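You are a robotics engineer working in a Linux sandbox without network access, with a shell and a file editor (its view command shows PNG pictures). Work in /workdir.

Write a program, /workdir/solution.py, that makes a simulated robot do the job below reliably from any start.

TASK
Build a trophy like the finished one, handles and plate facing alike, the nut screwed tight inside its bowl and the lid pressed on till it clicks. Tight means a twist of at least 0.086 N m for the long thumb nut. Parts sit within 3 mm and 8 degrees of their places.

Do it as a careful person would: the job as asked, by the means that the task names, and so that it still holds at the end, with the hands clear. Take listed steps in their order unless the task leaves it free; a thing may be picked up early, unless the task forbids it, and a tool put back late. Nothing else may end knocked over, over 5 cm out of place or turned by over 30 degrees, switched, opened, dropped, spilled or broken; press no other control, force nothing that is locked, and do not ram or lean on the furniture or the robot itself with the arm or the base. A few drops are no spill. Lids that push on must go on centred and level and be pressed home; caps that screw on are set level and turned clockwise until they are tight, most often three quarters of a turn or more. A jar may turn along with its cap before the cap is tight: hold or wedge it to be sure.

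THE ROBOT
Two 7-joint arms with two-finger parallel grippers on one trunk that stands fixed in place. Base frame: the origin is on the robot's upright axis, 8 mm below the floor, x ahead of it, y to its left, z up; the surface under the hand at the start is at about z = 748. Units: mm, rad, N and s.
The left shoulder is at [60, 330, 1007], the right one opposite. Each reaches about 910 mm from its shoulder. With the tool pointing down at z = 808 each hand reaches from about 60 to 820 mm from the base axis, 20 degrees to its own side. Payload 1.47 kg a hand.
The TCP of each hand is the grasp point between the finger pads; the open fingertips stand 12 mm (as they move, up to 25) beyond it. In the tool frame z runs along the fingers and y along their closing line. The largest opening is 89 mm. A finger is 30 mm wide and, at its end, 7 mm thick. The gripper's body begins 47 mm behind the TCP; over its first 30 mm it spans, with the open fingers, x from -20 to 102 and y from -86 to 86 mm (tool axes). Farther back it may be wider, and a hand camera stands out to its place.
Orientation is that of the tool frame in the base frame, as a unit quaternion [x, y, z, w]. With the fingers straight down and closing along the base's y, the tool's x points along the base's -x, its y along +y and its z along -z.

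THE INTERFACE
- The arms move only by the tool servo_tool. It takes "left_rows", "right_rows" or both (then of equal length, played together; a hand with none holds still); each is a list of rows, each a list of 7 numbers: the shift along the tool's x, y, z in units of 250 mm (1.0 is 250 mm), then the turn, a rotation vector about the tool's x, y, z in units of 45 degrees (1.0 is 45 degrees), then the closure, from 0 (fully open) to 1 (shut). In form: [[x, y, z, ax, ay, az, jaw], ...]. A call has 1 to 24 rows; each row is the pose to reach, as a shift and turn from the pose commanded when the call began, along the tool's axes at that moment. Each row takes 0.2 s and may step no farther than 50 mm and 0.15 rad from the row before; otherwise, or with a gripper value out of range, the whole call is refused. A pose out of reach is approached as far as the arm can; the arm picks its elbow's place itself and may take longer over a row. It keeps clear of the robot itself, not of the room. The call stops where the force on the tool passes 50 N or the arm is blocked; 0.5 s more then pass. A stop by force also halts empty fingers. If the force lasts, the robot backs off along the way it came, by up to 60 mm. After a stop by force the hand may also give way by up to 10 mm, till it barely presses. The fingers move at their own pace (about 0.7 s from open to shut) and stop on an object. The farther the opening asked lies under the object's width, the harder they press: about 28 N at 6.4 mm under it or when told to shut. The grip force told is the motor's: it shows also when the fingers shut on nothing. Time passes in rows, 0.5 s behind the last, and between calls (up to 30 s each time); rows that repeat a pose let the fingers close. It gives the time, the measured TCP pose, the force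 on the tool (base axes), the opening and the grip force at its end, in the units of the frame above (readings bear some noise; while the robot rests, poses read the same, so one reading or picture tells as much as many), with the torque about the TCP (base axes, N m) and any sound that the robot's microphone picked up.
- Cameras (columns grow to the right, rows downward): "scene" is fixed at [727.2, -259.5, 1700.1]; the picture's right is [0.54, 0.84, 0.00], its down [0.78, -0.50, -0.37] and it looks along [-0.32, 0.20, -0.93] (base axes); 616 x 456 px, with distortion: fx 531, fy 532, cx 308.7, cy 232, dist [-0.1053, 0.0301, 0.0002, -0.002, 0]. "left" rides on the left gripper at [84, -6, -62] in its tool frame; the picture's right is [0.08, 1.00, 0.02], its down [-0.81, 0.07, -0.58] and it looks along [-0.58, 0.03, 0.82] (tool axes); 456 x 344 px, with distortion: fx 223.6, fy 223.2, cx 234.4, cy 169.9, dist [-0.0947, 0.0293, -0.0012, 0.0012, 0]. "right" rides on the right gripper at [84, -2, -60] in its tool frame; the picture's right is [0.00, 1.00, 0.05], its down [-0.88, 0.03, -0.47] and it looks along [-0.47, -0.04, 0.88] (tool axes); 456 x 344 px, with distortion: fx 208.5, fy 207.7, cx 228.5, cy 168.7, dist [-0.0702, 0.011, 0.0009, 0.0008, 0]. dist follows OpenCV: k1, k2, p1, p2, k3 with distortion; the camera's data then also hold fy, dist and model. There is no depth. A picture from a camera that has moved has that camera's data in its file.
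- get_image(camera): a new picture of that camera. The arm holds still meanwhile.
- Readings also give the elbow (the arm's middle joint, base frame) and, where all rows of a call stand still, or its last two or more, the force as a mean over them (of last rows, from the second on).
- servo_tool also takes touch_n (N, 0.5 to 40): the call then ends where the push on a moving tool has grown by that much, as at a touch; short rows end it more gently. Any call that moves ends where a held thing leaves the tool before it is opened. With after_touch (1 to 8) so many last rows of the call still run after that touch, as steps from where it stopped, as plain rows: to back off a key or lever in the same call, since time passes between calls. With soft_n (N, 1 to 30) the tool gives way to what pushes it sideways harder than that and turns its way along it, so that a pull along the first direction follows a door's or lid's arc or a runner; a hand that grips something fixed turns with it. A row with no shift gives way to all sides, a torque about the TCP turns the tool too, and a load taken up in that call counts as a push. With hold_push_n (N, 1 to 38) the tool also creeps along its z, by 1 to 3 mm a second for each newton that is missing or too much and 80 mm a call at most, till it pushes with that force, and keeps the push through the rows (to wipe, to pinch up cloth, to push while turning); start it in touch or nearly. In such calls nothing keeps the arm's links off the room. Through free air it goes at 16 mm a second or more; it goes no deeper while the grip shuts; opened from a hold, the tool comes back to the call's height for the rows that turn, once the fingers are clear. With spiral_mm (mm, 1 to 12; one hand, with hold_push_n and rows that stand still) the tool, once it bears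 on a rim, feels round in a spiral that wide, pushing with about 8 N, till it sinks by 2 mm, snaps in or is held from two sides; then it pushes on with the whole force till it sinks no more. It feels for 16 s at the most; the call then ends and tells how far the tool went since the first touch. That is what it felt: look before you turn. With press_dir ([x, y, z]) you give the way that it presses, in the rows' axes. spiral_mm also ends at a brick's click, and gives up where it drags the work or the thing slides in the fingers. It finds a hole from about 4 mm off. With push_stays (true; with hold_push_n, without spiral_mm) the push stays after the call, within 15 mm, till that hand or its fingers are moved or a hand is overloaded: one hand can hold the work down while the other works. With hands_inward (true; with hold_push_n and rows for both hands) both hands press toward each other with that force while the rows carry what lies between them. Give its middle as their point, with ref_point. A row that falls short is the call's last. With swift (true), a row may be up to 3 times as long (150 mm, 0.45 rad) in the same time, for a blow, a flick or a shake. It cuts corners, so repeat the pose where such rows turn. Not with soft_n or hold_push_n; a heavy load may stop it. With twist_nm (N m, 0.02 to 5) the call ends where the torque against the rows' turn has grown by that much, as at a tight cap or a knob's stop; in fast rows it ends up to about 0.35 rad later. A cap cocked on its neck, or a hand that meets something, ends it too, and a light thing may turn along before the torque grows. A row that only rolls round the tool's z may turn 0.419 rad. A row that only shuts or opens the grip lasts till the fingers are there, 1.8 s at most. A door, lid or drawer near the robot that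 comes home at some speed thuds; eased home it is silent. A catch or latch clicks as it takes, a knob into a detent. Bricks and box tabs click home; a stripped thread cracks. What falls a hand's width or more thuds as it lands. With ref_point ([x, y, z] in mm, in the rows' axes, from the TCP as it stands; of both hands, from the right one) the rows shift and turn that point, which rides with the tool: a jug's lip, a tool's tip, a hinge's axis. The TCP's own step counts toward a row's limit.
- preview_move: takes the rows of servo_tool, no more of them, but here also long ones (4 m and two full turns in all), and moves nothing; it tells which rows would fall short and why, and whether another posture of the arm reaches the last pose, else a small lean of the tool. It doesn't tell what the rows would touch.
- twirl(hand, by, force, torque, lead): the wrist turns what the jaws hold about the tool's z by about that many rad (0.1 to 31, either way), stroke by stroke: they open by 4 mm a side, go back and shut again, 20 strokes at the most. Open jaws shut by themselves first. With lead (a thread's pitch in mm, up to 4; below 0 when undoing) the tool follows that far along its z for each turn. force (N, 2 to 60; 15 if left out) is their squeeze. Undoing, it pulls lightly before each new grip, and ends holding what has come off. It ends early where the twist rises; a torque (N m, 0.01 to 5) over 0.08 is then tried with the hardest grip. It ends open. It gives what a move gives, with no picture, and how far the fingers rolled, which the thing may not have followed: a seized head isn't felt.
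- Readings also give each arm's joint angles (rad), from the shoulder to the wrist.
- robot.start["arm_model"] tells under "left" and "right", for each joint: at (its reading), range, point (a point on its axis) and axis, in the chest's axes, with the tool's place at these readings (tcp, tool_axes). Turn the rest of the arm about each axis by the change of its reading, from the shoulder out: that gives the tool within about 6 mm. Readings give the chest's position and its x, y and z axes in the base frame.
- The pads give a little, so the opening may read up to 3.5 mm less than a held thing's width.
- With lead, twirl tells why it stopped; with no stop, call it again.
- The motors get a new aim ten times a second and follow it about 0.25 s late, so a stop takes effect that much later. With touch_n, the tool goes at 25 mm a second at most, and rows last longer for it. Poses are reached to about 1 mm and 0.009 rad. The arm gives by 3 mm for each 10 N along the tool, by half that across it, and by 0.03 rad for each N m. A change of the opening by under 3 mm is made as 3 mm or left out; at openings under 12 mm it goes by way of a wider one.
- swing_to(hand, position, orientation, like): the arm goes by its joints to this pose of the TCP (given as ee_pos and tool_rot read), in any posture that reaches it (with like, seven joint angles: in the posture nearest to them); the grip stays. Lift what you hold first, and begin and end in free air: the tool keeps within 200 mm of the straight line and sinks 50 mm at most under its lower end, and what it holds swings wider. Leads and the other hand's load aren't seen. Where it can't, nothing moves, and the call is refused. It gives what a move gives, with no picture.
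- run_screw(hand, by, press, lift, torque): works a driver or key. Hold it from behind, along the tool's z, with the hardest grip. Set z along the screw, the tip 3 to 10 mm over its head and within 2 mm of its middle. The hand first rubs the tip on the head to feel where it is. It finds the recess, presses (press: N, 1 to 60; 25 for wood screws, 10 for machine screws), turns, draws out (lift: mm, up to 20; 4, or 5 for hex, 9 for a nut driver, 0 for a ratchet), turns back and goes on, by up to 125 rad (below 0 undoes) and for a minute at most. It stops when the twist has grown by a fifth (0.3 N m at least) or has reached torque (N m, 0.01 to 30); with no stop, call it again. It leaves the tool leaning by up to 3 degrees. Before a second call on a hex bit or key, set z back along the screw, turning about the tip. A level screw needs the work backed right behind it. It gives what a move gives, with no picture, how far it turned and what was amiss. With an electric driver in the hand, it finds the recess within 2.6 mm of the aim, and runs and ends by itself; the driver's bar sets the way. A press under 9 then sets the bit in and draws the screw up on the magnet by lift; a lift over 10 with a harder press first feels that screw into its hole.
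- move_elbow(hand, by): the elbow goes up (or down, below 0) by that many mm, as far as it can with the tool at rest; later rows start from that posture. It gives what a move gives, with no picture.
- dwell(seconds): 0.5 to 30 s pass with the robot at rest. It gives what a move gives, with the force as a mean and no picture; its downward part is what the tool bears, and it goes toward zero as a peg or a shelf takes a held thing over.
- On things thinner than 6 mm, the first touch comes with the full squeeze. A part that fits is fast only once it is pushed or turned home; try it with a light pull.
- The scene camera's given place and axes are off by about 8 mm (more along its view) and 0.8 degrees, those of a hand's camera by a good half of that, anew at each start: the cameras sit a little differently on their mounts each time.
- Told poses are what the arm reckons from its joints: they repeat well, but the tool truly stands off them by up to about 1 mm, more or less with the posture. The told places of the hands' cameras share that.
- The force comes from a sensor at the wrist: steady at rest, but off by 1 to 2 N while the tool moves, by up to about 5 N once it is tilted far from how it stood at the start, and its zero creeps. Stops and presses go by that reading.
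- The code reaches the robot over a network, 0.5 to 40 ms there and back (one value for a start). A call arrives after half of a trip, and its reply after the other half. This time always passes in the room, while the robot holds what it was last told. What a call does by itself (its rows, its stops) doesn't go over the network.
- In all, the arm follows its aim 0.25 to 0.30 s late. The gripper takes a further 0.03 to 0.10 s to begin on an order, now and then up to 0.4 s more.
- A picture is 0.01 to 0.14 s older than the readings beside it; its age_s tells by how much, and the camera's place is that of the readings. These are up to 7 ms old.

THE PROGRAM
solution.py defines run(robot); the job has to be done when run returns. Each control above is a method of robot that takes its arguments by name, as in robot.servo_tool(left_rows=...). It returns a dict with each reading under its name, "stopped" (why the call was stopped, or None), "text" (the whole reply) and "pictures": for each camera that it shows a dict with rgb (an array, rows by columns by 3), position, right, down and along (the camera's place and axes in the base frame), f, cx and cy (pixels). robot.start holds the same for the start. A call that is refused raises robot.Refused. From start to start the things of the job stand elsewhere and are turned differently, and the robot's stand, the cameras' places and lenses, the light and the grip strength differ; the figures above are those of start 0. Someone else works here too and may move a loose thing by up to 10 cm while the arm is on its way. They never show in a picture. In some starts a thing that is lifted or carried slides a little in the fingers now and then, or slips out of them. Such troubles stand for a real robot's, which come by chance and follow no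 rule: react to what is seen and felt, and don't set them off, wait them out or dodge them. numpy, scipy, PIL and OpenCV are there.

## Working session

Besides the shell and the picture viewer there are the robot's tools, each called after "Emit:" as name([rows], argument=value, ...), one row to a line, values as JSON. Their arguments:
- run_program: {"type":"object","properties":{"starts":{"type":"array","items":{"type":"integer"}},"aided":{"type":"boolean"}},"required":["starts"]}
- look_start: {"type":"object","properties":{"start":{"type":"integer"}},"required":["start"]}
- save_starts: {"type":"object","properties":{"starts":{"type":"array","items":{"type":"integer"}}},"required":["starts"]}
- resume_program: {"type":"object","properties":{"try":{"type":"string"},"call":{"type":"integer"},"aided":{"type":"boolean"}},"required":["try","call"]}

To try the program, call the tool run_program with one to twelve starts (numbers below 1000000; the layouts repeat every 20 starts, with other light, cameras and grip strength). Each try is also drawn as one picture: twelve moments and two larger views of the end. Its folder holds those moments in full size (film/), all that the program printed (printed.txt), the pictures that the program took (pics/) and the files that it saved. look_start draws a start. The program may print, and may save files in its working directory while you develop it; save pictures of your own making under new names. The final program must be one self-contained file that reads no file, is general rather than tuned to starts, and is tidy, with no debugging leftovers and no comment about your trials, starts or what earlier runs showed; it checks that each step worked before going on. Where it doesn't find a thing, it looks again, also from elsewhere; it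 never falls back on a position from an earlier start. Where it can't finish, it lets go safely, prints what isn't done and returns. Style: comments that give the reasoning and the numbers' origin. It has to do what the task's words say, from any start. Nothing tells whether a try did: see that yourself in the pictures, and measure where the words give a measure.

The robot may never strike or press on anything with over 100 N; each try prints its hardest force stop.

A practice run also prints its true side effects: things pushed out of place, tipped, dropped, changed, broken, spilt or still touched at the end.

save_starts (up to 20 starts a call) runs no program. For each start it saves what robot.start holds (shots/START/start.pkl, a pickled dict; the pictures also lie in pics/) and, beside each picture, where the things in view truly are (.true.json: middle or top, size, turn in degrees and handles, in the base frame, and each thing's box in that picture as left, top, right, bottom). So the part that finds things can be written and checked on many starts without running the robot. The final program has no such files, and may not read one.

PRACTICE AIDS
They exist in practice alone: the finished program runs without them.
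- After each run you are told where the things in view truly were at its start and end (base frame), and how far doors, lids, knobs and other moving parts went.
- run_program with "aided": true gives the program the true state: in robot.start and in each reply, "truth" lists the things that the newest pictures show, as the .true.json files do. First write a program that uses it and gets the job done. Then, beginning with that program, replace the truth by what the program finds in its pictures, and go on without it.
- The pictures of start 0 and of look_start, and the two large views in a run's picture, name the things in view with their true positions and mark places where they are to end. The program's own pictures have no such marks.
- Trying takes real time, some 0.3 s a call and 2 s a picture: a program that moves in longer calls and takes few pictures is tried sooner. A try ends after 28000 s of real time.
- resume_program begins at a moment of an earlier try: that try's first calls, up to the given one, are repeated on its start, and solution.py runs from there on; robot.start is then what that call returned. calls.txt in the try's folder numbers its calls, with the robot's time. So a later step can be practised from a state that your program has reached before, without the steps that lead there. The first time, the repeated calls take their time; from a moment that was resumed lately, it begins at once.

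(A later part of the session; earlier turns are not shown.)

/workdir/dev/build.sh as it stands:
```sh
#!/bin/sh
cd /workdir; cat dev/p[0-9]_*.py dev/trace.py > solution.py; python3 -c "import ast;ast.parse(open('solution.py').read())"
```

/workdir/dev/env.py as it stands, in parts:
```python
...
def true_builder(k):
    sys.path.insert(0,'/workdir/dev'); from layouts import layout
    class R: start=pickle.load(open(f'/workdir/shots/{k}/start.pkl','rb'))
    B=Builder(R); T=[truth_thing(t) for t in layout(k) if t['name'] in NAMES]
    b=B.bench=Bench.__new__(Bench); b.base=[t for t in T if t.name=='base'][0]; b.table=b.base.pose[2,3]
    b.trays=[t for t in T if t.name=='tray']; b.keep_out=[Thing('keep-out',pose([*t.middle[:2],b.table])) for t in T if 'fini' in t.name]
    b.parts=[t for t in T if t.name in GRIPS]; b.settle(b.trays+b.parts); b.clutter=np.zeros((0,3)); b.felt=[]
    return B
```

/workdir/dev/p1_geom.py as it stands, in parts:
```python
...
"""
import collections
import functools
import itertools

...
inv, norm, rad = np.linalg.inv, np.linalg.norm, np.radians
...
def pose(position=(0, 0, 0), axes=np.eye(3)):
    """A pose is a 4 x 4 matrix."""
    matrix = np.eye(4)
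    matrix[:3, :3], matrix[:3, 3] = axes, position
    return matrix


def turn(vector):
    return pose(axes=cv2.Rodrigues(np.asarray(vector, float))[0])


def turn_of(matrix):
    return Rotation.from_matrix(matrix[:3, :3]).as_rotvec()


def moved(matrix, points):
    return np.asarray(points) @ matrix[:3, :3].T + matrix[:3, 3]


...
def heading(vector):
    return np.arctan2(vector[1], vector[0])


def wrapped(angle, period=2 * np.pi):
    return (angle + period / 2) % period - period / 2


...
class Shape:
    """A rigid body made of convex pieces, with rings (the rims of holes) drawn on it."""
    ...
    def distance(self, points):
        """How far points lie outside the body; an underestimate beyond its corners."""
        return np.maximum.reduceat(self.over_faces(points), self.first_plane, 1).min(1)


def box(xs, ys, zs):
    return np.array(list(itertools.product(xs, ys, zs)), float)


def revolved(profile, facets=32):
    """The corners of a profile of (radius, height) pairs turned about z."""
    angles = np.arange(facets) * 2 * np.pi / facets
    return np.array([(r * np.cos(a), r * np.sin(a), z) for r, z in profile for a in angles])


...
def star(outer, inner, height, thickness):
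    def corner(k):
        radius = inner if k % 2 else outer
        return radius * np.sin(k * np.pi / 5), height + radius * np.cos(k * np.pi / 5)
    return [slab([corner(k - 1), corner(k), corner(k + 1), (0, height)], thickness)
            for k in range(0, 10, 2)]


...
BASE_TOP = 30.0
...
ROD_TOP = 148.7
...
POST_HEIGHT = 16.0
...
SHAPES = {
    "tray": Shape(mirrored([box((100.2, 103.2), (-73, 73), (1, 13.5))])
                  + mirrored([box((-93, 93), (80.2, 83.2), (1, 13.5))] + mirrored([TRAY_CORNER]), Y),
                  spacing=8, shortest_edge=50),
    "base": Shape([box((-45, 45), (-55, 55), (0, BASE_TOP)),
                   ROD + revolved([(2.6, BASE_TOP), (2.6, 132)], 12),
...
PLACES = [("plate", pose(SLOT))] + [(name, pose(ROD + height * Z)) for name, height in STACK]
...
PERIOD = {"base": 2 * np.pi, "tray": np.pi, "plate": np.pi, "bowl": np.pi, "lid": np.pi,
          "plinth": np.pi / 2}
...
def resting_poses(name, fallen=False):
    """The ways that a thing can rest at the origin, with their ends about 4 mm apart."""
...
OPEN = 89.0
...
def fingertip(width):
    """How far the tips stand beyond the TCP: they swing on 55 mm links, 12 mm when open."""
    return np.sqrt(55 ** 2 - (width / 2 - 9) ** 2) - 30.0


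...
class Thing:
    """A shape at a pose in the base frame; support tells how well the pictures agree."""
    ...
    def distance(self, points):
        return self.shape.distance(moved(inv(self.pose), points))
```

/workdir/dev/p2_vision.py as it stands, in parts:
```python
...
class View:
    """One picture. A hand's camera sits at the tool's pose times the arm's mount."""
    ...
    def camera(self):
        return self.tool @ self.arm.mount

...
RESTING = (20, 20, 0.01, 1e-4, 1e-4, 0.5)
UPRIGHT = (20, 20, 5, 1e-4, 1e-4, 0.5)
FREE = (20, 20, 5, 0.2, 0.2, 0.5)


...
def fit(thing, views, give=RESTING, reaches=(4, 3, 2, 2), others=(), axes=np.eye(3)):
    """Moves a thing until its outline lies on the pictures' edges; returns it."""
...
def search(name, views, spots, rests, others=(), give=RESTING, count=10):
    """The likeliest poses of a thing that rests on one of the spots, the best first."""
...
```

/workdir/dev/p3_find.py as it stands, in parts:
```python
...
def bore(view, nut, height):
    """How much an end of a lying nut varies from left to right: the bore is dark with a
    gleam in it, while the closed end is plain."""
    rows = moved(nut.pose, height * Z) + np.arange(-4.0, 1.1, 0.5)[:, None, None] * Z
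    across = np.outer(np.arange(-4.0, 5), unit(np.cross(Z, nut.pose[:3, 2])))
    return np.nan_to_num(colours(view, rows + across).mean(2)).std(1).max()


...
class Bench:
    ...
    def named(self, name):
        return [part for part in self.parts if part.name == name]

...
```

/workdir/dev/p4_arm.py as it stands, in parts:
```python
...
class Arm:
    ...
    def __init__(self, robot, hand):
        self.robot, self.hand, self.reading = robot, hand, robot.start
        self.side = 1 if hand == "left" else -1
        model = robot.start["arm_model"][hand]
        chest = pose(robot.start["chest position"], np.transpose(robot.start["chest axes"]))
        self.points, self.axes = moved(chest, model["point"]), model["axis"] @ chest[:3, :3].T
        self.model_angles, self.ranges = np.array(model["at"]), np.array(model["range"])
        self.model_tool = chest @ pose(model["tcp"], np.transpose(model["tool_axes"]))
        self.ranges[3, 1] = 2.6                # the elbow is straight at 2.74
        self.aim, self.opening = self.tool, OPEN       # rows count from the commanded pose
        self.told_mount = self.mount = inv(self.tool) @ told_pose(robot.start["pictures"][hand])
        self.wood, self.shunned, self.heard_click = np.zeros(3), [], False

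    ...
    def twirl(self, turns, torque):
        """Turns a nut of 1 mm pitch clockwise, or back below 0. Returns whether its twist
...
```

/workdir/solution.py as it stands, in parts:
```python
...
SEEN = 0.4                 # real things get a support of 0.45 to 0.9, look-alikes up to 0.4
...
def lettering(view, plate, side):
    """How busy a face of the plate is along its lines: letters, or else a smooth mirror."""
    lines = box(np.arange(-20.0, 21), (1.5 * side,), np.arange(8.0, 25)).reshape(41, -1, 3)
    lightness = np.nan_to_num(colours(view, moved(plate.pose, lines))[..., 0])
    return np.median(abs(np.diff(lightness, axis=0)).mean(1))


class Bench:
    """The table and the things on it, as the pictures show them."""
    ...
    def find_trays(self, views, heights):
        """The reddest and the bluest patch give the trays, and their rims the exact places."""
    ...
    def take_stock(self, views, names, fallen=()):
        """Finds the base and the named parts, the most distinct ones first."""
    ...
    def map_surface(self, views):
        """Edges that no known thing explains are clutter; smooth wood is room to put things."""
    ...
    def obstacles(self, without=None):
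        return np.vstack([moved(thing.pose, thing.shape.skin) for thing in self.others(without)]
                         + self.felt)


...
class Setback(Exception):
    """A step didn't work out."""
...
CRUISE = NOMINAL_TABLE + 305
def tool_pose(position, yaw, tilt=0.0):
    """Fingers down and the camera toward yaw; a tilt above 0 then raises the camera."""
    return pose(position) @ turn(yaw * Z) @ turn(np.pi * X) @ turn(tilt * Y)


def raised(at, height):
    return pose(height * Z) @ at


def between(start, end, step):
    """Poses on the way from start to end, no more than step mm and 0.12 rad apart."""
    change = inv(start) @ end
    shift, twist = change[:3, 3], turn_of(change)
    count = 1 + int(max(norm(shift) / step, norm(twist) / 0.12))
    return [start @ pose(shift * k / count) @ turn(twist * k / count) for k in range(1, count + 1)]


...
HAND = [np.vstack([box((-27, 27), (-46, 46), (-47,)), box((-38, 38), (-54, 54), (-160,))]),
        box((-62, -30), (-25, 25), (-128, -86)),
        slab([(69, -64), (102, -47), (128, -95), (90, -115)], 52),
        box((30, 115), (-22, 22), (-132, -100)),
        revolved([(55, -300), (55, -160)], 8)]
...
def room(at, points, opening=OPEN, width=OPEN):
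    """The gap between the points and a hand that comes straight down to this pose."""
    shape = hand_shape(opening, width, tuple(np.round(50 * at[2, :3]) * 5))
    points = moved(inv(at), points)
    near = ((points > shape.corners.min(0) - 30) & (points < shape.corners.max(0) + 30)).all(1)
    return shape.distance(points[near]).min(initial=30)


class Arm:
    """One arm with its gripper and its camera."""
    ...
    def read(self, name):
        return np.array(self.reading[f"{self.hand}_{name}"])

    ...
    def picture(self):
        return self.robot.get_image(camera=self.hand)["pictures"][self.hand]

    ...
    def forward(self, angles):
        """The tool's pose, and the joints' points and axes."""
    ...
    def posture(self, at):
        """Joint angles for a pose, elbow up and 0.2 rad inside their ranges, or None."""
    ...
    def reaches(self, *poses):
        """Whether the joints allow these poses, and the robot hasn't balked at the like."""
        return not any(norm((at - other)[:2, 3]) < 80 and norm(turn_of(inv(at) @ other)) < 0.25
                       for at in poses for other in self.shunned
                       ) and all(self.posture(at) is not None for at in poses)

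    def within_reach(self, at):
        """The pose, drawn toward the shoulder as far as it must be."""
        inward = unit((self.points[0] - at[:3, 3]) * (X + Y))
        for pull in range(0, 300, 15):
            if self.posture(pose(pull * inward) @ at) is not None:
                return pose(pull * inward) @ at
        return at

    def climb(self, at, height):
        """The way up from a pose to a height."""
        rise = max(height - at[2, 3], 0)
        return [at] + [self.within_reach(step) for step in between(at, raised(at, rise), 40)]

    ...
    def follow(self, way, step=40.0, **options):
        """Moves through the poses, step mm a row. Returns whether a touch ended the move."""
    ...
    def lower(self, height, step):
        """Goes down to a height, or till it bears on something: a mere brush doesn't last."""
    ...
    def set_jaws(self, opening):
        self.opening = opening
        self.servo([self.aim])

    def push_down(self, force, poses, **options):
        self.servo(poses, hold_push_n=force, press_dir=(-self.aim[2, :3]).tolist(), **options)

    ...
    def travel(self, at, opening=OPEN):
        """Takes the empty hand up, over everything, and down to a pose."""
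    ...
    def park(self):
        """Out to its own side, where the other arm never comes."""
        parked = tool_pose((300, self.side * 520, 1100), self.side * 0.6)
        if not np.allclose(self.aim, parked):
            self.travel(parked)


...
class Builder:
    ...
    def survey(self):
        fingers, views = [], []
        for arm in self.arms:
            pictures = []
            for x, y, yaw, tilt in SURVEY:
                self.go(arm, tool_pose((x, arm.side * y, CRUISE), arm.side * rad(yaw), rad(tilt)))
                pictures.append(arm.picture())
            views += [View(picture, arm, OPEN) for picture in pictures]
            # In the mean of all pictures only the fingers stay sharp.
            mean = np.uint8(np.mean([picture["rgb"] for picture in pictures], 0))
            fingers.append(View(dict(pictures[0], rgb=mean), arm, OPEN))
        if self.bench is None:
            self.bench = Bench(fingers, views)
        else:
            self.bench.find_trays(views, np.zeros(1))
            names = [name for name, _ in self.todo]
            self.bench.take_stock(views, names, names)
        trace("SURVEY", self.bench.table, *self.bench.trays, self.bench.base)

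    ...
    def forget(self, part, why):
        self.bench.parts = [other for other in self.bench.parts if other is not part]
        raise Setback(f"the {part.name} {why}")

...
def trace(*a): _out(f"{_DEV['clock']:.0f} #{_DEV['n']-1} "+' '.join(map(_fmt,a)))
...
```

```bash
cd /workdir && cp dev/p6_task.py dev/old_p6_ctx3.txt && cat > dev/p6_task.py <<'EOF'
# ----------------------------------------------------------------------- the job

# Where the left hand takes its pictures (x, y, yaw and tilt in degrees); the right mirrors it.
SURVEY = [(440, 470, 0, 30), (440, 250, 0, 30), (440, 30, 0, 30),
          (560, 120, -90, 10), (520, 200, -165, 10), (560, 330, 90, 10)]
# Later surveys add these, so as to see what was hidden or in glare.
ELSEWHERE = [(0, 0, 0, 0), (-30, 50, 25, 0), (20, -20, -25, -5)]
NUT_TRAVEL = 6.0           # from resting on the thread to tight: six turns of 1 mm
TIGHT = 0.12               # N m: the task's 0.086, and 0.03 for the wrist sensor's error
ABOVE = 35.0               # from this far over the rod, the camera sees its tip past the part
SLIDE = 5.0                # how far a part may have slid down in the fingers unseen
TRIES = 8                  # for each part


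def entry_height(name):
    """The height above the table at which a part's foot meets what guides it."""
    return {"plate": BASE_TOP + POST_HEIGHT, "lid": 162.0}.get(name, ROD_TOP)


def is_upright(part):
    return part.pose[2, 2] > 0.9


def skew(part, seat):
    """By how much a part is turned out of its place."""
    turned = turn_of(inv(seat) @ part.pose)[2]
    return wrapped(turned, PERIOD[part.name]) if part.name in PERIOD else 0.0


class Builder:
    """Does the job step by step; done counts the PLACES that are filled."""

    def __init__(self, robot):
        self.arms = [Arm(robot, "left"), Arm(robot, "right")]
        self.bench, self.held, self.done = None, None, 0
        self.arrived = False                   # the next part may be on the trophy already
        self.elsewhere = itertools.cycle(ELSEWHERE)
        self.sides = itertools.cycle(rad((0, 50, -50)))

    @property
    def clicked(self):
        return any(arm.heard_click for arm in self.arms)

    def count_done(self, done):
        """What is on the trophy counts as part of the base from then on."""
        self.done, self.arrived = done, False
        self.bench.base.shape = Shape(SHAPES["base"].pieces + [
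            moved(place, piece) for name, place in PLACES[:done] for piece in SHAPES[name].pieces
        ], spacing=3.5)
        for arm in self.arms:
            arm.heard_click = False

    # ---- looking

    def go(self, arm, at, opening=OPEN):
        """Takes an empty hand to a pose, with the other one out of its way."""
        for other in self.arms:
            if other is not arm:
                other.park()
        arm.travel(at, opening)

    def widest(self, at, least):
        """How far the jaws may open here, to give the camera a free view."""
        points = self.bench.obstacles()
        return max([least] + [width for width in (50, OPEN) if room(at, points, width, least) > 10])

    def survey(self):
        """Finds the base and all parts that are still needed, in twelve pictures."""
        fingers, views, stops = [], [], np.add(SURVEY, next(self.elsewhere))
        for arm in self.arms:
            pictures = []
            for x, y, yaw, tilt in stops:
                at = tool_pose((x, arm.side * y, CRUISE), arm.side * rad(yaw), rad(tilt))
                self.go(arm, arm.within_reach(at))
                pictures.append(arm.picture())
            views += [View(picture, arm, OPEN) for picture in pictures]
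            # In the mean of all pictures only the fingers stay sharp.
            mean = np.uint8(np.mean([picture["rgb"] for picture in pictures], 0))
            fingers.append(View(dict(pictures[0], rgb=mean), arm, OPEN))
        if self.bench is None:
            self.bench = Bench(fingers, views)
        else:
            names = [name for name, _ in PLACES[self.done:]]
            self.bench.find_trays(views, np.zeros(1))
            self.bench.take_stock(views, names, fallen=names)
        self.bench.map_surface(views)
        trace("SURVEY", self.bench.table, *self.bench.trays, self.bench.base)

    def look_at(self, point, bearing, distance=170):
        """A picture of a point from about 60 degrees above it, and from about this side."""
        points = self.bench.obstacles()
        arms = sorted(self.arms, key=lambda arm: norm(arm.aim[:3, 3] - point))
        for slack, farther, arm, (yaw, tilt) in itertools.product(
                rad((0, 20, -20, 40, -40)), (0, 40, 90), arms, rad([(0, 0), (180, 60)])):
            at = tool_pose(0, bearing + slack + yaw, tilt)
            at[:3, 3] = point - moved(at @ arm.mount, (distance + farther) * Z)
            if at[2, 3] > self.bench.table + 70 and room(at, points) > 15 and arm.reaches(at):
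                self.go(arm, at)
                return arm.view()
        raise Setback("no camera can get near")

    def lose(self, part, why):
        self.bench.forget(part.name)
        raise Setback(f"the {part.name} {why}")

    def confirm(self, part, views, earlier=()):
        """Corrects a part's pose by closer pictures, or counts it as lost if it isn't there."""
        others = self.bench.others(part)
        probe = fit(Thing(part.name, part.pose), views, RESTING, (8, 6, 4, 3, 2), others)
        trace("confirm", probe)
        if probe.support < 0.3:
            self.lose(part, "isn't where it was")
        part.pose = fit(part if earlier else probe, [*views, *earlier], others=others).pose

    def inspect(self, part):
        """Looks at both sides of the plate or of a lying nut to tell which is which."""
        axis, sides = {"plate": Y, "nut": Z}[part.name], (-1, 1)
        views = [self.look_at(part.middle, heading(part.pose[:3, :3] @ axis * s)) for s in sides]
        self.confirm(part, views)
        if part.name == "plate":
            marks = [lettering(view, part, side) for view, side in zip(views, sides)]
        else:
            marks = [bore(view, part, height) for view, height in zip(views, (0, 40))]
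        if marks[1] > marks[0]:
            middle = pose(part.shape.middle)
            part.pose = part.pose @ middle @ turn(np.pi * np.roll(axis, 1)) @ inv(middle)
        trace("inspect", np.array(marks) * 100, part)
        return views

    def hold_of(self, part, move, view):
        """How the part really sits in the fingers: it can slide and swing between the pads."""
        part.pose = view.tool @ inv(move.hold)
        trace("expected", part)
        fit(part, [view], HELD, (6, 4, 3, 2, 2), axes=view.tool[:3, :3])
        trace("in hand", part, moved(inv(view.tool), part.middle) - moved(inv(move.hold), part.shape.middle))
        return inv(part.pose) @ view.tool

    def find_base(self, view, part):
        base = self.bench.base
        before = base.pose
        fit(base, [view], RESTING, (6, 4, 3, 2, 2), [part])
        trace("base", base)
        if base.support < 0.3:
            base.pose, self.bench.parts = before, []
            raise Setback("the base isn't where it was")

    def on_trophy(self, name, place, view=None):
        """The part as a picture shows it in its place, turned whichever way, or None."""
        base = self.bench.base
        part = Thing(name, base.pose @ place)
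        view = view or self.look_at(part.middle, heading(-base.pose[:3, 1]) + next(self.sides), 200)
        self.find_base(view, part)
        part = max((fit(Thing(name, base.pose @ place @ rest), [view], SEATED, (3, 2, 2), [base])
                    for rest in resting_poses(name)), key=lambda thing: thing.support)
        trace("placed", part)
        off = norm((part.pose - base.pose @ place)[:3, 3])
        return part if part.support > SEEN and off < 3 else None

    # ---- handling

    def grasp(self, part, move, lift, views=()):
        """Comes down on a part and shuts the jaws on it, looking twice on the way."""
        arm = move.arm
        above = raised(part.pose @ move.hold, lift)
        self.go(arm, above, self.widest(above, move.opening))
        self.confirm(part, [arm.view()], views)
        take, arm.opening = part.pose @ move.hold, move.opening
        arm.follow([arm.aim, raised(take, lift)])
        if arm.lower(take[2, 3], 4) and arm.aim[2, 3] > take[2, 3] + 1.5:
            tips = box((-10, 10), np.multiply((-1, 1), arm.width / 2 + 4), (fingertip(arm.width),))
            self.bench.felt.append(moved(arm.aim, tips))
            raise Setback(f"the hand met something on its way to the {part.name}")
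        self.confirm(part, [arm.view()], views)
        self.shut_on(part, arm, move.width)

    def shut_on(self, part, arm, width):
        opening = arm.opening
        arm.set_jaws(0)
        trace("gripped", arm.width, arm.read("finger_force"))
        if abs(arm.width - width) > min(4.5, width / 2):       # the pads give by up to 3.5
            arm.set_jaws(opening)
            self.lose(part, "wasn't between the jaws")

    def pick(self, part, move, lift, views):
        self.grasp(part, move, lift, views)
        self.held = part, move, part.pose, lift
        move.arm.follow([raised(move.arm.aim, 15)], 5)         # slowly off a peg
        move.arm.follow([raised(move.arm.aim, lift - 15)], 15)

    def let_go(self, move, rise):
        move.arm.set_jaws(max(move.width + 8, 14))
        self.held = None
        move.arm.follow([raised(move.arm.aim, rise)], 15)

    def set_down(self, part, move, rest, rise):
        move.arm.follow(carrying_way(self.bench, part, move, raised(rest @ move.hold, rise)), 30)
        move.arm.lower((rest @ move.hold)[2, 3] - 3, 3)
        part.pose = rest
        self.let_go(move, rise)

    def thread(self, part, move, place):
        """Carries the held part over its place, feels it onto the rod or into the slot,
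        and lowers it until it bears."""
        arm, base = move.arm, self.bench.base
        entry = entry_height(part.name) - place[2, 3]
        over = raised(base.pose @ place @ move.twin @ move.hold, entry + ABOVE)
        arm.follow(carrying_way(self.bench, part, move, over), 30)
        self.arrived = True
        for _ in range(3):
            view = arm.view()
            hold = self.hold_of(part, move, view)
            self.find_base(view, part)
            seat = base.pose @ place @ move.twin @ hold
            inside = seat[2, 3] + max(entry - 5, 2.5)
            arm.follow([raised(seat, entry + 3 + SLIDE)], 10)
            if arm.lower(inside, 1.5):
                trace("CAUGHT", arm.tool[2, 3] - seat[2, 3] - entry)
                arm.push_down(5, [arm.aim] * 3, spiral_mm=4)
                trace("spiral", (arm.tool - seat)[:3, 3] - entry * Z)
            if arm.aim[2, 3] < inside + 1 or arm.reading["stopped"]:   # the spiral found it
                bears = arm.lower(seat[2, 3] - 5, 3)
                trace("seated", (arm.tool - seat)[:3, 3], bears)
                if arm.width < 1:
                    raise Setback(f"the {part.name} slipped out")
                if not bears and self.done > 1:
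                    self.count_done(self.done - 1)
                    raise Setback(f"nothing bears the {part.name}")
                if arm.aim[2, 3] < seat[2, 3] + 1 + SLIDE:
                    return
            arm.follow([raised(arm.aim, over[2, 3] - arm.aim[2, 3])], 5)
        raise Setback(f"the {part.name} doesn't go down to its place")

    def mount(self, part, move, place):
        """Puts the held part on the trophy. Returns it as it is then seen there, or None."""
        arm = move.arm
        self.thread(part, move, place)
        if part.name == "lid":
            self.press_lid(arm)
        clear = self.bench.table + entry_height(part.name) + ABOVE + move.hold[2, 3]
        self.let_go(move, clear - arm.aim[2, 3])
        if part.name in ("plate", "nut"):      # this hand's camera would see them edge-on
            return self.on_trophy(part.name, place)
        arm.set_jaws(self.widest(arm.aim, arm.opening))
        return self.on_trophy(part.name, place, arm.view())

    def press_lid(self, arm):
        """Presses no harder than it takes; such catches need up to about 35 N."""
        for force in (12, 20, 28, 38):
            arm.push_down(force, [arm.aim] * 8)
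            if self.clicked:
                trace("SNAP", force)
                return
        arm.follow([arm.aim])
        arm.heard_click = arm.follow([raised(arm.aim, 10)], 1, touch_n=4)   # it holds anyway
        if not self.clicked:
            raise Setback("the lid didn't click")

    def straighten(self, part, seat):
        """Turns a part on the rod until it faces the right way."""
        goal = part.pose @ turn(-skew(part, seat) * Z)
        for move in moves(self.bench, self.arms, part, part.pose, HOVER, goal, HOVER)[:1]:
            self.grasp(part, move, HOVER)
            straight = part.pose @ turn(-skew(part, seat) * Z) @ inv(part.pose) @ move.arm.aim
            move.arm.follow([straight], 2)
            self.let_go(move, HOVER)

    def tighten(self, nut, place):
        """Screws the nut down from above, and feels whether it has reached the bowl's floor."""
        base, grip = self.bench.base, next(grips(nut, nut.pose))
        options = stances(self.bench, self.arms, nut, nut.pose, grip, 25, (16,))
        if not options:
            raise Setback("no hand reaches the nut from above")
        arm = max(options, key=lambda arm: options[arm].merit)
        hold = options[arm].twin @ grip.hold
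        self.go(arm, arm.within_reach(raised(nut.pose @ hold, 45)))
        self.find_base(arm.view(), nut)
        home = base.pose @ place @ hold
        gap = self.gap_under_nut(arm, home)
        arm.set_jaws(grip.width + 18)
        arm.lower(home[2, 3] + gap, 4)
        self.shut_on(nut, arm, grip.width)
        arm.push_down(4, [arm.aim] * 5)        # so that the thread catches
        stiff = arm.twirl(max(gap, 0) + 1.5, TIGHT)
        trace("twirled", arm.reading["stopped"], (arm.tool - home)[:3, 3])
        home[:3, :3] = tool_pose(0, heading(arm.aim[:3, 0]))[:3, :3]      # the wrist has rolled
        gap = self.gap_under_nut(arm, home)
        if stiff and gap > NUT_TRAVEL / 2:
            arm.set_jaws(grip.width + 18)
            arm.lower(home[2, 3] + gap, 4)
            arm.twirl(min(gap - NUT_TRAVEL, 0) - 0.5, 2 * TIGHT)
            arm.set_jaws(grip.width + 18)
            raise Setback("the nut jammed on its thread")
        if not stiff:
            raise Setback("the nut isn't tight yet")

    @staticmethod
    def gap_under_nut(arm, home):
        """Touches the nut's top with shut fingers; home is the grip on a nut that is down."""
        top = raised(home, SHAPES["nut"].corners[:, 2].max() - GRIPS["nut"][1])
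        above = raised(top, NUT_TRAVEL + 8)
        arm.follow([above], 10)
        arm.set_jaws(0)
        arm.lower(top[2, 3] - 5, 1.5)
        gap = arm.aim[2, 3] - top[2, 3] + fingertip(GRIPS["nut"][0]) - fingertip(0)
        trace("gap", gap)
        arm.follow([above], 10)
        return gap

    def slide_clear(self, part):
        """Drags a flat part out of a tray's corner with a fingertip's corner in its hole.
        Returns whether there was room to gain."""
        plan = sliding_plan(self.bench, self.arms, part)
        if not plan:
            return False
        arm, hook, shift = plan
        above = raised(part.pose @ hook, HOVER)
        self.go(arm, above, self.widest(above, 0))
        self.confirm(part, [arm.view()])
        at, arm.opening = part.pose @ hook, 0
        arm.follow([arm.aim, raised(at, 40)])
        arm.lower(at[2, 3] - 6, 2.5)
        trace("hook", (arm.tool - at)[:3, 3])
        if abs(arm.aim[2, 3] - at[2, 3] + 2) < 3.5:            # the corner sinks in by 2 mm
            arm.push_down(5, between(arm.aim, pose(shift) @ arm.aim, 2))
        arm.follow([raised(arm.aim, HOVER)], 20)
        arm.set_jaws(self.widest(arm.aim, 0))
        steps = np.arange(-30.0, 31, 1.5)
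        spots = part.pose[:3, 3] + shift / 2 + box(steps, steps, (0,))
        found = search(part.name, [arm.view()], spots, resting_poses(part.name),
                       self.bench.others(part))
        if not found or found[0].support < SEEN:
            self.lose(part, "was lost from sight")
        trace("SLID", shift, found[0].middle - part.middle, found[0], *self.bench.trays)
        part.pose = found[0].pose
        return True

    def relay(self, part, goal, rise, views):
        """Puts a part down on a bare spot from where one hand can finish with it."""
        plan = relay_plan(self.bench, self.arms, part, goal, rise)
        if not plan:
            self.lose(part, "can't be gripped where it is")
        move, rest = plan
        trace("RELAY", rest[:3, 3], move.arm.hand)
        self.pick(part, move, HOVER, views)
        self.set_down(part, move, rest @ move.twin, HOVER)

    def fetch(self, parts, place, lift):
        """Mounts whichever of these like parts is easiest to take, and returns it as it is
        then seen. Where one move can't do that, it only gets a part to a better spot."""
        bench, name, views = self.bench, parts[0].name, []
        if name == ("plate" if is_upright(parts[0]) else "nut"):
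            views = self.inspect(parts[0])
        goal, rise = bench.base.pose @ place, entry_height(name) - place[2, 3] + ABOVE
        plans = [(move, part) for part in parts
                 for move in moves(bench, self.arms, part, part.pose, lift, goal, rise)[:1]]
        if not plans:
            if name not in ("collar", "plinth") or not self.slide_clear(parts[0]):
                self.relay(parts[0], goal, rise, views)
            return None
        move, part = max(plans, key=lambda plan: plan[0].merit)
        trace("MOVE", part, move.arm.hand, move.merit, np.degrees(np.arcsin(move.hold[2, 0])), move.opening)
        self.pick(part, move, lift, views)
        bench.parts = [other for other in bench.parts if other is not part]
        return self.mount(part, move, place)

    def advance(self):
        """Takes one step toward getting the next part onto the trophy."""
        name, place = PLACES[self.done]
        loose = raised(place, NUT_TRAVEL if name == "nut" else 0)
        if not self.arrived and not (self.bench and self.bench.named(name)):
            self.survey()
        if self.arrived or not self.bench.named(name):
            self.arrived = False
            part = self.on_trophy(name, loose) or self.on_trophy(name, place)
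        else:
            part = self.fetch(self.bench.named(name), loose, HOVER)
        if part is None:
            return
        self.arrived, seat = True, self.bench.base.pose @ place
        if name == "lid" and not self.clicked:
            self.fetch([part], place, ABOVE)
        elif name in ("plinth", "bowl") and abs(skew(part, seat)) > rad(4):
            self.straighten(part, seat)
        else:
            if name == "nut":
                self.tighten(part, place)
                trace("tight", self.on_trophy(*PLACES[-3]))
            self.count_done(self.done + 1)

    def free_hands(self):
        """After a setback: puts back what is still held, and lifts the hands clear."""
        if self.held:
            part, move, rest, lift = self.held
            arm = move.arm
            self.bench.forget(part.name)
            try:
                if arm.width > 1:
                    back = move._replace(postures=(arm.read("joint angles"), move.postures[0]))
                    self.set_down(part, back, rest, lift)
            except Setback:                    # the way back is barred: straight down, then
                if self.held and arm.width > 1:
                    arm.lower(self.bench.table, 4)
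                    self.let_go(move, HOVER)
            self.held = None
        for arm in self.arms:
            if arm.aim[2, 3] < CRUISE - 15:
                arm.follow(arm.climb(arm.aim, CRUISE))


def run(robot):
    builder, tries, trouble = Builder(robot), collections.Counter(), "it can't be found"
    while builder.done < len(PLACES) and tries[builder.done] < TRIES:
        tries[builder.done] += 1
        try:
            builder.advance()
        except Setback as setback:
            trouble = setback
            print(f"Setback with the {PLACES[builder.done][0]}: {setback}")
            trace("SETBACK", setback)
            with contextlib.suppress(Setback):
                builder.free_hands()
    for arm in builder.arms:
        with contextlib.suppress(Setback):
            arm.park()
    if builder.done < len(PLACES):
        print("Not done, still to be fitted:", ", ".join(name for name, _ in PLACES[builder.done:]))
    else:
        print("The trophy is built: the nut is tight and the lid has clicked.")
EOF
python3 - <<'EOF'
s=open('/workdir/dev/p6_task.py').read()
s=s.replace('''    builder, tries, trouble = Builder(robot), collections.Counter(), "it can't be found"
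''','''    builder, tries = Builder(robot), collections.Counter()
''').replace("            trouble = setback\n","")
open('/workdir/dev/p6_task.py','w').write(s)
s=open('/workdir/dev/p1_geom.py').read()
s=s.replace("import collections\n","import collections\nimport contextlib\n")
open('/workdir/dev/p1_geom.py','w').write(s)
s=open('/workdir/dev/p2_vision.py').read()
s=s.replace("FREE = (20, 20, 5, 0.2, 0.2, 0.5)\n","SEATED = (1, 1, 0.01, 1e-4, 1e-4, 0.1)\nHELD = (3, 0.1, 0.3, 1e-4, 0.003, 1e-4)        # in the tool's axes\n")
open('/workdir/dev/p2_vision.py','w').write(s)
EOF
cat > dev/p5_plan.py <<'EOF'
# ---------------------------------------------------------------- choosing a grip

# Each part's width between the pads, and how far above its foot the fingertips stay. The
# column is held high so that the palm ends above the rod, the stem by its middle bead,
# the nut by what stands out of the bowl, and the lid by its star.
GRIPS = {"plate": (3, 19), "plinth": (54, 3), "collar": (41.5, 2), "column": (31.5, 31),
         "stem": (21, 11), "bowl": (58, 20), "nut": (16, 27), "lid": (7, 35)}
SIDE_GRIPS = {"nut": (22, 5, -12), "column": (8,), "stem": (8,)}   # the same, for parts that lie
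HOVER = 70.0               # a part is looked at from this far above its grip, and lifted so far

# hold: the tool's pose in the part's frame; width: the part's between the pads; twin: a turn
# that leaves the part as it is; opening: the jaws' before they shut.
Grip = collections.namedtuple("Grip", "hold width")
Stance = collections.namedtuple("Stance", "merit twin opening posture")
Move = collections.namedtuple("Move", "merit arm hold width opening twin postures")


def grips(part, at):
    """The ways to hold a part that rests at a pose."""
    width, height = GRIPS[part.name]
    up, tip = at[2, :3], fingertip(width)
    if up[2] > 0.9:
        # Tilted by 35 degrees, the hand lets the rod pass between its body and its camera.
        # On a low part the fingers' lower corners then do the holding, 2 mm off the floor.
        yaws = (0, np.pi) if part.name == "plate" else (0,)
        for yaw, tilt in itertools.product(yaws, rad((0, 18, 35, -15))):
            slope = abs(np.sin(tilt))
            inset = min(15, max(height - 2, 1.7) / (slope + 1e-6))
            yield Grip(tool_pose(max(height, 2 + inset * slope) * Z, yaw, tilt)
                       @ pose((np.sign(tilt) * (15 - inset), 0, -tip)), width)
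    elif part.name in SIDE_GRIPS and abs(up[2]) < 0.5:
        for height, yaw, tilt in itertools.product(SIDE_GRIPS[part.name], (0, np.pi),
                                                   rad((90, 75, -90, -75))):
            hand = tool_pose(0, yaw, tilt)
            if hand[:3, 2] @ up < 0:
                corners = moved(hand, box((-15, 15), (0,), (tip,)))
                lowest = np.array([height, (part.shape.corners @ up).min() + 2, 0])
                ways = np.array([Z, up, Y])
                shift = np.linalg.solve(ways, lowest - (ways @ corners.T).min(1))
                yield Grip(pose(shift) @ hand, width)


def twins(name, at):
    """The turns about its own z that leave a standing part as it is."""
    if at[2, 2] < 0.9 or name == "plate":
        return [pose()]
    return [turn(angle * Z) for angle in np.arange(0, 6.28, PERIOD.get(name, rad(7.5)))]


def stances(bench, arms, part, at, grip, rise, plays):
    """For each arm that can, its roomiest way to hold a part at a pose and rise from there,
    with the jaws wider than the part by one of the plays."""
    if moved(at @ grip.hold, np.vstack(HAND))[:, 2].min() < bench.table + 15:
        return {}
    points, clutter = (cloud[norm((cloud - at[:3, 3])[:, :2], axis=1) < reach]
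                       for cloud, reach in ((bench.obstacles(part), 400), (bench.clutter, 80)))
    floor = moved(at, part.shape.corners)[:, 2].min()
    points[points[:, 2] < floor + 1.5] -= 6 * Z          # the tips may come near to the floor
    options, best = [], {}
    for twin, play in itertools.product(twins(part.name, at), plays):
        tool, opening = at @ twin @ grip.hold, max(grip.width + play, 14)   # jaws shun under 12
        gap = min(room(tool, points, opening, grip.width), play / 2 if len(plays) > 1 else 8)
        if gap > 1:                                      # clutter may be a mere shadow
            gap += np.clip(room(tool, clutter, opening, grip.width), -2, 2)
            options.append((gap, twin, opening, tool))
    options.sort(key=lambda option: -option[0])
    for arm in arms:
        for merit, twin, opening, tool in options:
            if arm in best and best[arm].merit > merit - 0.3:
                break
            above = arm.posture(raised(tool, rise))
            if above is not None and arm.reaches(tool):
                merit -= max(abs(above[6]) - 2, 0) + 3 * max(above[3] - 2.1, 0)   # strained joints
                if arm not in best or merit > best[arm].merit:
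                    best[arm] = Stance(merit, twin, opening, above)
    return best


def moves(bench, arms, part, start, lift, goal, rise):
    """The ways for one hand to lift a part and lower it to a goal, the best first."""
    found = []
    for grip in grips(part, start):
        takes = stances(bench, arms, part, start, grip, lift, (16, 7))
        puts = stances(bench, list(takes), part, goal, grip, rise, (8,)) if takes else {}
        for arm, put in puts.items():
            take, tilt = takes[arm], np.arcsin((start @ grip.hold)[2, 0])
            found.append(Move(take.merit + put.merit - max(3 * tilt, -8 * tilt), arm,
                              take.twin @ grip.hold, grip.width, take.opening,
                              put.twin @ inv(take.twin), (take.posture, put.posture)))
    return sorted(found, key=lambda move: -move.merit)


def relay_plan(bench, arms, part, goal, rise):
    """A move to a pose on a bare spot, from where another move gets to the goal; or None."""
    spots, roominess = bench.bare[:, :3], bench.bare[:, 3] - part.shape.radius
    reach = np.max([norm((spots - arm.points[0])[:, :2], axis=1) for arm in arms], 0)
    merit = np.minimum(roominess, 20) - np.maximum(reach - 600, 0) / 5
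    foot = part.middle * (X + Y) + part.corners[:, 2].min() * Z
    yaws = np.arange(0, 2 * np.pi / len(twins(part.name, part.pose)), rad(30))
    for _ in range(4):
        spot, plans = spots[merit.argmax()], []
        merit[norm(spots - spot, axis=1) < 60] = -np.inf
        for yaw in yaws:
            rest = pose(spot) @ turn(yaw * Z) @ pose(-foot) @ part.pose
            first = moves(bench, arms, part, part.pose, HOVER, rest, HOVER)
            second = first and moves(bench, arms, part, rest, HOVER, goal, rise)
            if second:
                plans.append((first[0].merit + second[0].merit, first[0], rest))
        if plans:
            return max(plans, key=lambda plan: plan[0])[1:]
    return None


def sliding_plan(bench, arms, part):
    """For a hemmed-in part: an arm, the tool's pose in the part's frame that puts a corner
    of the shut fingers into its hole, and a shift that gains room; or None."""
    points = bench.obstacles(part)
    near, clutter = (cloud[norm(cloud - part.middle, axis=1) < 150]
                     for cloud in (points, bench.clutter - 10 * Z))
    shifts = revolved([(15, 0), (25, 0)], 16)
    gaps = np.array([[part.distance(near - share * shift).min(initial=30)
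                      for share in np.linspace(0, 1, 6)] for shift in shifts])
    run_over = np.array([(part.distance(clutter - shift) < 0).sum() for shift in shifts])
    best = (gaps[:, -1] + 3 * gaps.min(1) - run_over / 20).argmax()
    if gaps[best, 0] > 12 or gaps[best, -1] < gaps[best, 0] + 4:
        return None
    for slack, side, arm in itertools.product(rad((0, 45, -45, 90, -90, 135, -135)), (1, -1), arms):
        # Leaning both ways points one corner of the fingertips straight down.
        at = (tool_pose(2 * part.middle - part.pose[:3, 3], heading(-shifts[best]) + slack, rad(35))
              @ turn(side * rad(28) * X) @ pose((15, -7 * side, -fingertip(0))))
        ends = at, pose(shifts[best]) @ at, raised(at, HOVER)
        if all(room(end, points, 0, 0) > 2 for end in ends) and arm.reaches(*ends):
            return arm, inv(part.pose) @ at, shifts[best]
    return None


def carrying_way(bench, part, move, end):
    """The lowest way to a pose on which the hand and the part pass over everything."""
    arm, points = move.arm, bench.obstacles(part)
    # Going as the joints would keeps each of them inside its range.
    arc = [arm.forward(angles)[0] for angles in np.linspace(*move.postures, 16)[1:-1]]
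    lowest = max(arm.aim[2, 3], end[2, 3])
    for height in lowest + np.arange(0, 250, 25):
        level = [raised(at, height - at[2, 3]) for at in [arm.aim] + arc]
        if all(room(at, points, move.opening, move.opening) > 12
               and Thing(part.name, at @ inv(move.hold)).distance(points).min() > 12
               for at in level):
            return (arm.climb(arm.aim, height)[1:] + [arm.within_reach(at) for at in level[1:]]
                    + arm.climb(end, height)[::-1])
    raise Setback("there is no free way")


EOF
sh dev/build.sh && python3 -m pyflakes solution.py 2>/dev/null | head; python3 - <<'EOF'
exec(open('/workdir/dev/env.py').read())
B=true_builder(0)
for e in ELSEWHERE:
    for a in B.arms:
        print([None if (q:=a.posture(tool_pose((x,a.side*y,CRUISE),a.side*rad(yaw),rad(t)))) is None else round(q[6],1) for x,y,yaw,t in np.add(SURVEY,e)])
EOF
```

```text
[None, None, np.float64(1.1), np.float64(-1.3), np.float64(-2.7), np.float64(1.7)]
[None, None, np.float64(1.1), np.float64(-1.3), np.float64(-2.7), np.float64(1.7)]
[None, None, np.float64(1.5), np.float64(-0.9), np.float64(-2.3), np.float64(2.0)]
[None, None, np.float64(1.5), np.float64(-0.9), np.float64(-2.3), np.float64(2.0)]
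[np.float64(-1.1), None, np.float64(0.4), np.float64(-1.6), None, np.float64(1.2)]
[np.float64(-1.1), None, np.float64(0.4), np.float64(-1.6), None, np.float64(1.2)]
```

```bash
cd /workdir && head -8 runs/016_start22/trace.txt | cut -c1-140; python3 - <<'EOF'
exec(open('/workdir/dev/env.py').read())
B=true_builder(0); a=B.arms[0]
print(a.robot.start['arm_model']['left']['range'])
for q4 in (0,.2,.4,1,2,2.4,2.6,2.9):
    T,P,A=a.forward(np.array([0,0,0,q4,0,0,0])); print(q4,norm(P[5]-P[0]),norm(P[5]-P[1]))
for x,y,yaw,t in [(440,470,0,30),(440,250,0,30),(460,470,0,30),(470,250,0,30),(480,250,0,30),(450,250,0,25),(410,520,25,30),(410,300,25,30),(460,230,-25,25),(540,180,-190,5)]:
    print(x,y,yaw,t,a.posture(tool_pose((x,y,CRUISE),rad(yaw),rad(t))))
EOF
```

```text
    . 0.8 r [ 448.7 -112.8 1050. ] e[-0.5 -0.4  0. ] r0 F[0.1 0.1 0.2] w88.8 q[ 0.6 -0.1 -0.1  1.9 -0.   1.3 -2.6]  
    . 4.4 r [ 299.8 -520.3 1100. ] e[-0.2 -0.3  0. ] r2 F[0.1 0.4 0.2] w88.8 q[-0.6 -0.6 -0.   2.2 -0.   1.5 -0. ]  
    . 7.3 l [ 440.1  470.3 1050.2] e[0.1 0.3 0.2] r3 F[ 0.7 -0.5  0.1] w88.8 q[-0.8 -0.6  0.3  2.5  0.6  0.9 -0.8]  
    . 9.6 l [ 440.3  250.4 1050. ] e[0.3 0.4 0. ] r5 F[ 0.7 -0.5  0. ] w88.8 q[-0.6 -0.9  0.7  2.6  0.7  0.9 -0.3]  
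    . 12.1 l [ 440.    30.8 1050. ] e[-0.   0.8 -0. ] r4 F[ 0.7 -0.5  0. ] w88.8 q[ 0.8 -0.3 -0.   2.2 -0.5  0.9  1.1]  
    . 16.3 l [ 560.1  119.6 1049.9] e[ 0.1 -0.4 -0.1] r4 F[ 0.3 -0.4  0. ] w88.8 q[ 0.3  0.2  0.   1.6  0.2  1.3 -1.3]  
    . 18.6 l [ 520.   199.9 1049.4] e[ 0.  -0.1 -0.6] r3 F[-0.3  0.1  0.1] w88.8 q[ 0.2  0.1  0.1  1.6  0.1  1.5 -2.6]  
    . 24.2 l [ 560.   330.  1050.2] e[0.  0.  0.2] r4 F[-0.8  0.5  0.1] w88.8 q[ 0.2  0.1 -0.2  1.7 -0.2  1.4  1.7]  
[[-3.05433, 3.05433], [-2.02458, 2.05949], [-3.05433, 3.05433], [-0.05236, 3.15905], [-3.05433, 3.05433], [-1.65806, 3.10669], [-3.05433, 3.05433]]
0 635.9888763146683 635.9888763146683
0.2 645.6092754535226 645.6092754535226
0.4 648.8237331959172 648.8237331959172
1 620.0317060127451 620.0317060127451
2 453.62953253588296 453.62953253588296
2.4 353.39803269691777 353.39803269691777
2.6 298.0984519947121 298.0984519947121
2.9 210.75393147324496 210.75393147324496
440 470 0 30 None
440 250 0 30 None
460 470 0 30 None
470 250 0 30 None
480 250 0 30 None
450 250 0 25 None
410 520 25 30 None
410 300 25 30 None
460 230 -25 25 None
540 180 -190 5 None
```

```bash
cd /workdir && python3 - <<'EOF'
def rep(f,a,b):
    s=open('/workdir/dev/'+f).read(); assert a in s,a; open('/workdir/dev/'+f,'w').write(s.replace(a,b))
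rep('p4_arm.py',"self.ranges[3, 1] = 2.6                # the elbow is straight at 2.74","self.ranges[3] = 0.4, 2.9              # the elbow: from straight to tightly folded")
rep('p5_plan.py',"merit -= max(abs(above[6]) - 2, 0) + 3 * max(above[3] - 2.1, 0)   # strained joints","# The wrist's roll and the elbow should stay well inside their ranges.\n                merit -= max(abs(above[6]) - 2, 0) + 4 * max(abs(above[3] - 1.6) - 0.6, 0)")
rep('p6_task.py',"""                at = tool_pose((x, arm.side * y, CRUISE), arm.side * rad(yaw), rad(tilt))
                self.go(arm, arm.within_reach(at))
""","""                self.go(arm, tool_pose((x, arm.side * y, CRUISE), arm.side * rad(yaw), rad(tilt)))
""")
rep('p6_task.py',"(-30, 50, 25, 0), (20, -20, -25, -5)]","(30, 50, 25, -10), (-20, -30, -10, -10)]")
exec(open('/workdir/dev/env.py').read())
B=true_builder(0)
for e in ELSEWHERE:
    for a in B.arms[:1]:
        print([None if (q:=a.posture(tool_pose((x,a.side*y,CRUISE),a.side*rad(yaw),rad(t)))) is None else q[[3,6]].round(1).tolist() for x,y,yaw,t in np.add(SURVEY,e)])
EOF
cat > dev/rep.py <<'EOF'
def rep(f,a,b):
    import glob
    f=glob.glob('/workdir/dev/'+f+'*.py')[0]; s=open(f).read(); assert s.count(a)==1,(s.count(a),a); open(f,'w').write(s.replace(a,b))
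def between_marks(f,a,b,new):
    import glob
    f=glob.glob('/workdir/dev/'+f+'*.py')[0]; s=open(f).read(); i=s.index(a); j=s.index(b,i+1) if b else len(s); open(f,'w').write(s[:i]+new+s[j:])
EOF
sh dev/build.sh; export OMP_NUM_THREADS=1 OPENBLAS_NUM_THREADS=1; sed -i 's/b.clutter=np.zeros((0,3));/b.clutter=np.zeros((0,3)); b.felt=[];/' dev/t8.py; python3 dev/t8.py
```

```text
[[2.5, -0.6], [2.6, 0.4], [2.2, 1.1], [1.6, -1.3], [1.6, -2.7], [1.7, 1.7]]
[[2.3, 0.0], [2.3, 0.7], [2.0, 1.2], [1.5, -0.8], [1.7, -2.3], [1.6, 1.9]]
[[2.4, -0.7], [2.5, 0.2], [2.1, 0.8], [1.6, -1.3], [1.8, -2.7], [1.8, 1.5]]
0 t7 plat r18/0|plin l15/35|coll l16/35|colu l19/18|coll NONE!!|stem r19/0|bowl r20/0|nut l15/90|nut l15/-90|lid r19/0
1 t6 plat r17/35|plin NONE!!|coll l11/35|colu l19/18|coll NONE!!|stem r19/0|bowl l19/18|nut r14/90|nut r14/-90|lid r19/18
2 t8 plat r18/0|plin l10/35|coll l15/35|colu l19/18|coll r17/0|stem r20/0|bowl r19/0|nut r15/90|nut r9/-90|lid r20/0
3 t6 plat l18/0|plin l11/35|coll r16/35|colu r19/18|coll r14/0|stem r19/0|bowl r20/0|nut r13/-90|nut r14/90|lid r20/0
4 t7 plat l18/35|plin r15/35|coll l15/35|colu l19/18|coll l18/0|stem r18/18|bowl l19/0|nut r14/90|nut l14/-75|lid l19/0
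5 t6 plat l18/35|plin l15/35|coll l9/35|colu l19/18|coll l12/0|stem l19/0|bowl l20/0|nut l14/-90|nut r14/90|lid r20/0
6 t6 plat l18/0|plin r15/35|coll l11/35|colu l19/18|coll l18/18|stem l18/18|bowl r20/0|nut r19/0|lid r20/0
7 t6 plat l15/35|plin l15/35|coll r12/35|colu r19/18|coll l20/0|stem l19/0|bowl l20/0|nut l15/-90|nut l15/-90|lid r20/0
8 t6 plat l18/35|plin r15/35|coll r16/35|colu l19/18|coll l19/0|stem l19/18|bowl r19/0|nut r10/-90|nut r13/90|lid r19/0
9 t8 plat r18/35|plin l11/35|coll r16/35|colu r19/18|coll l20/0|stem l20/0|bowl r20/0|nut r14/-90|nut r14/90|lid r20/0
10 t7 plat l18/35|plin l15/35|coll NONE!!|colu l19/18|coll r20/0|stem l19/0|bowl l20/0|nut r15/-90|nut r15/90|lid l20/0
11 t6 plat r18/0|plin r14/35|coll r15/35|colu r19/18|coll l17/0|stem l19/0|bowl l20/0|nut r15/-90|nut r15/90|lid r20/0
12 t7 plat r18/35|plin l10/35|coll r16/35|colu r19/18|coll NONE!!|stem l20/0|bowl l20/0|nut NONE|nut r15/-90|lid l19/18
13 t5 plat l18/35|plin l10/35|coll r14/35|colu l19/18|coll l17/0|stem l19/0|bowl r20/0|nut NONE|nut r10/-90|lid l19/0
14 t6 plat l18/0|plin r15/35|coll NONE!!|colu l19/18|coll l12/18|stem r20/0|bowl l19/0|nut r20/0|lid l20/0
15 t6 plat l17/0|plin l15/35|coll l16/35|colu l19/18|coll l20/0|stem l19/0|bowl r20/0|nut r15/-90|nut r15/90|lid r19/0
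16 t8 plat l18/0|plin l12/35|coll NONE!!|colu r19/18|coll r17/0|stem l20/0|bowl r19/18|nut r15/-90|nut r14/-90|lid r20/0
17 t6 plat r18/35|plin r15/35|coll r16/35|colu l19/18|coll l18/0|stem l18/0|bowl l19/0|nut l9/-75|nut NONE|lid r19/0
18 t7 plat l18/35|plin NONE!!|coll r11/35|colu r19/18|coll NONE!!|stem r19/18|bowl r18/18|nut r15/-90|nut r15/90|lid l18/35
19 t4 plat l18/0|plin l15/35|coll l16/35|colu l19/18|coll l20/0|stem l19/0|bowl l20/0|nut NONE!!|nut NONE|lid r19/18
```

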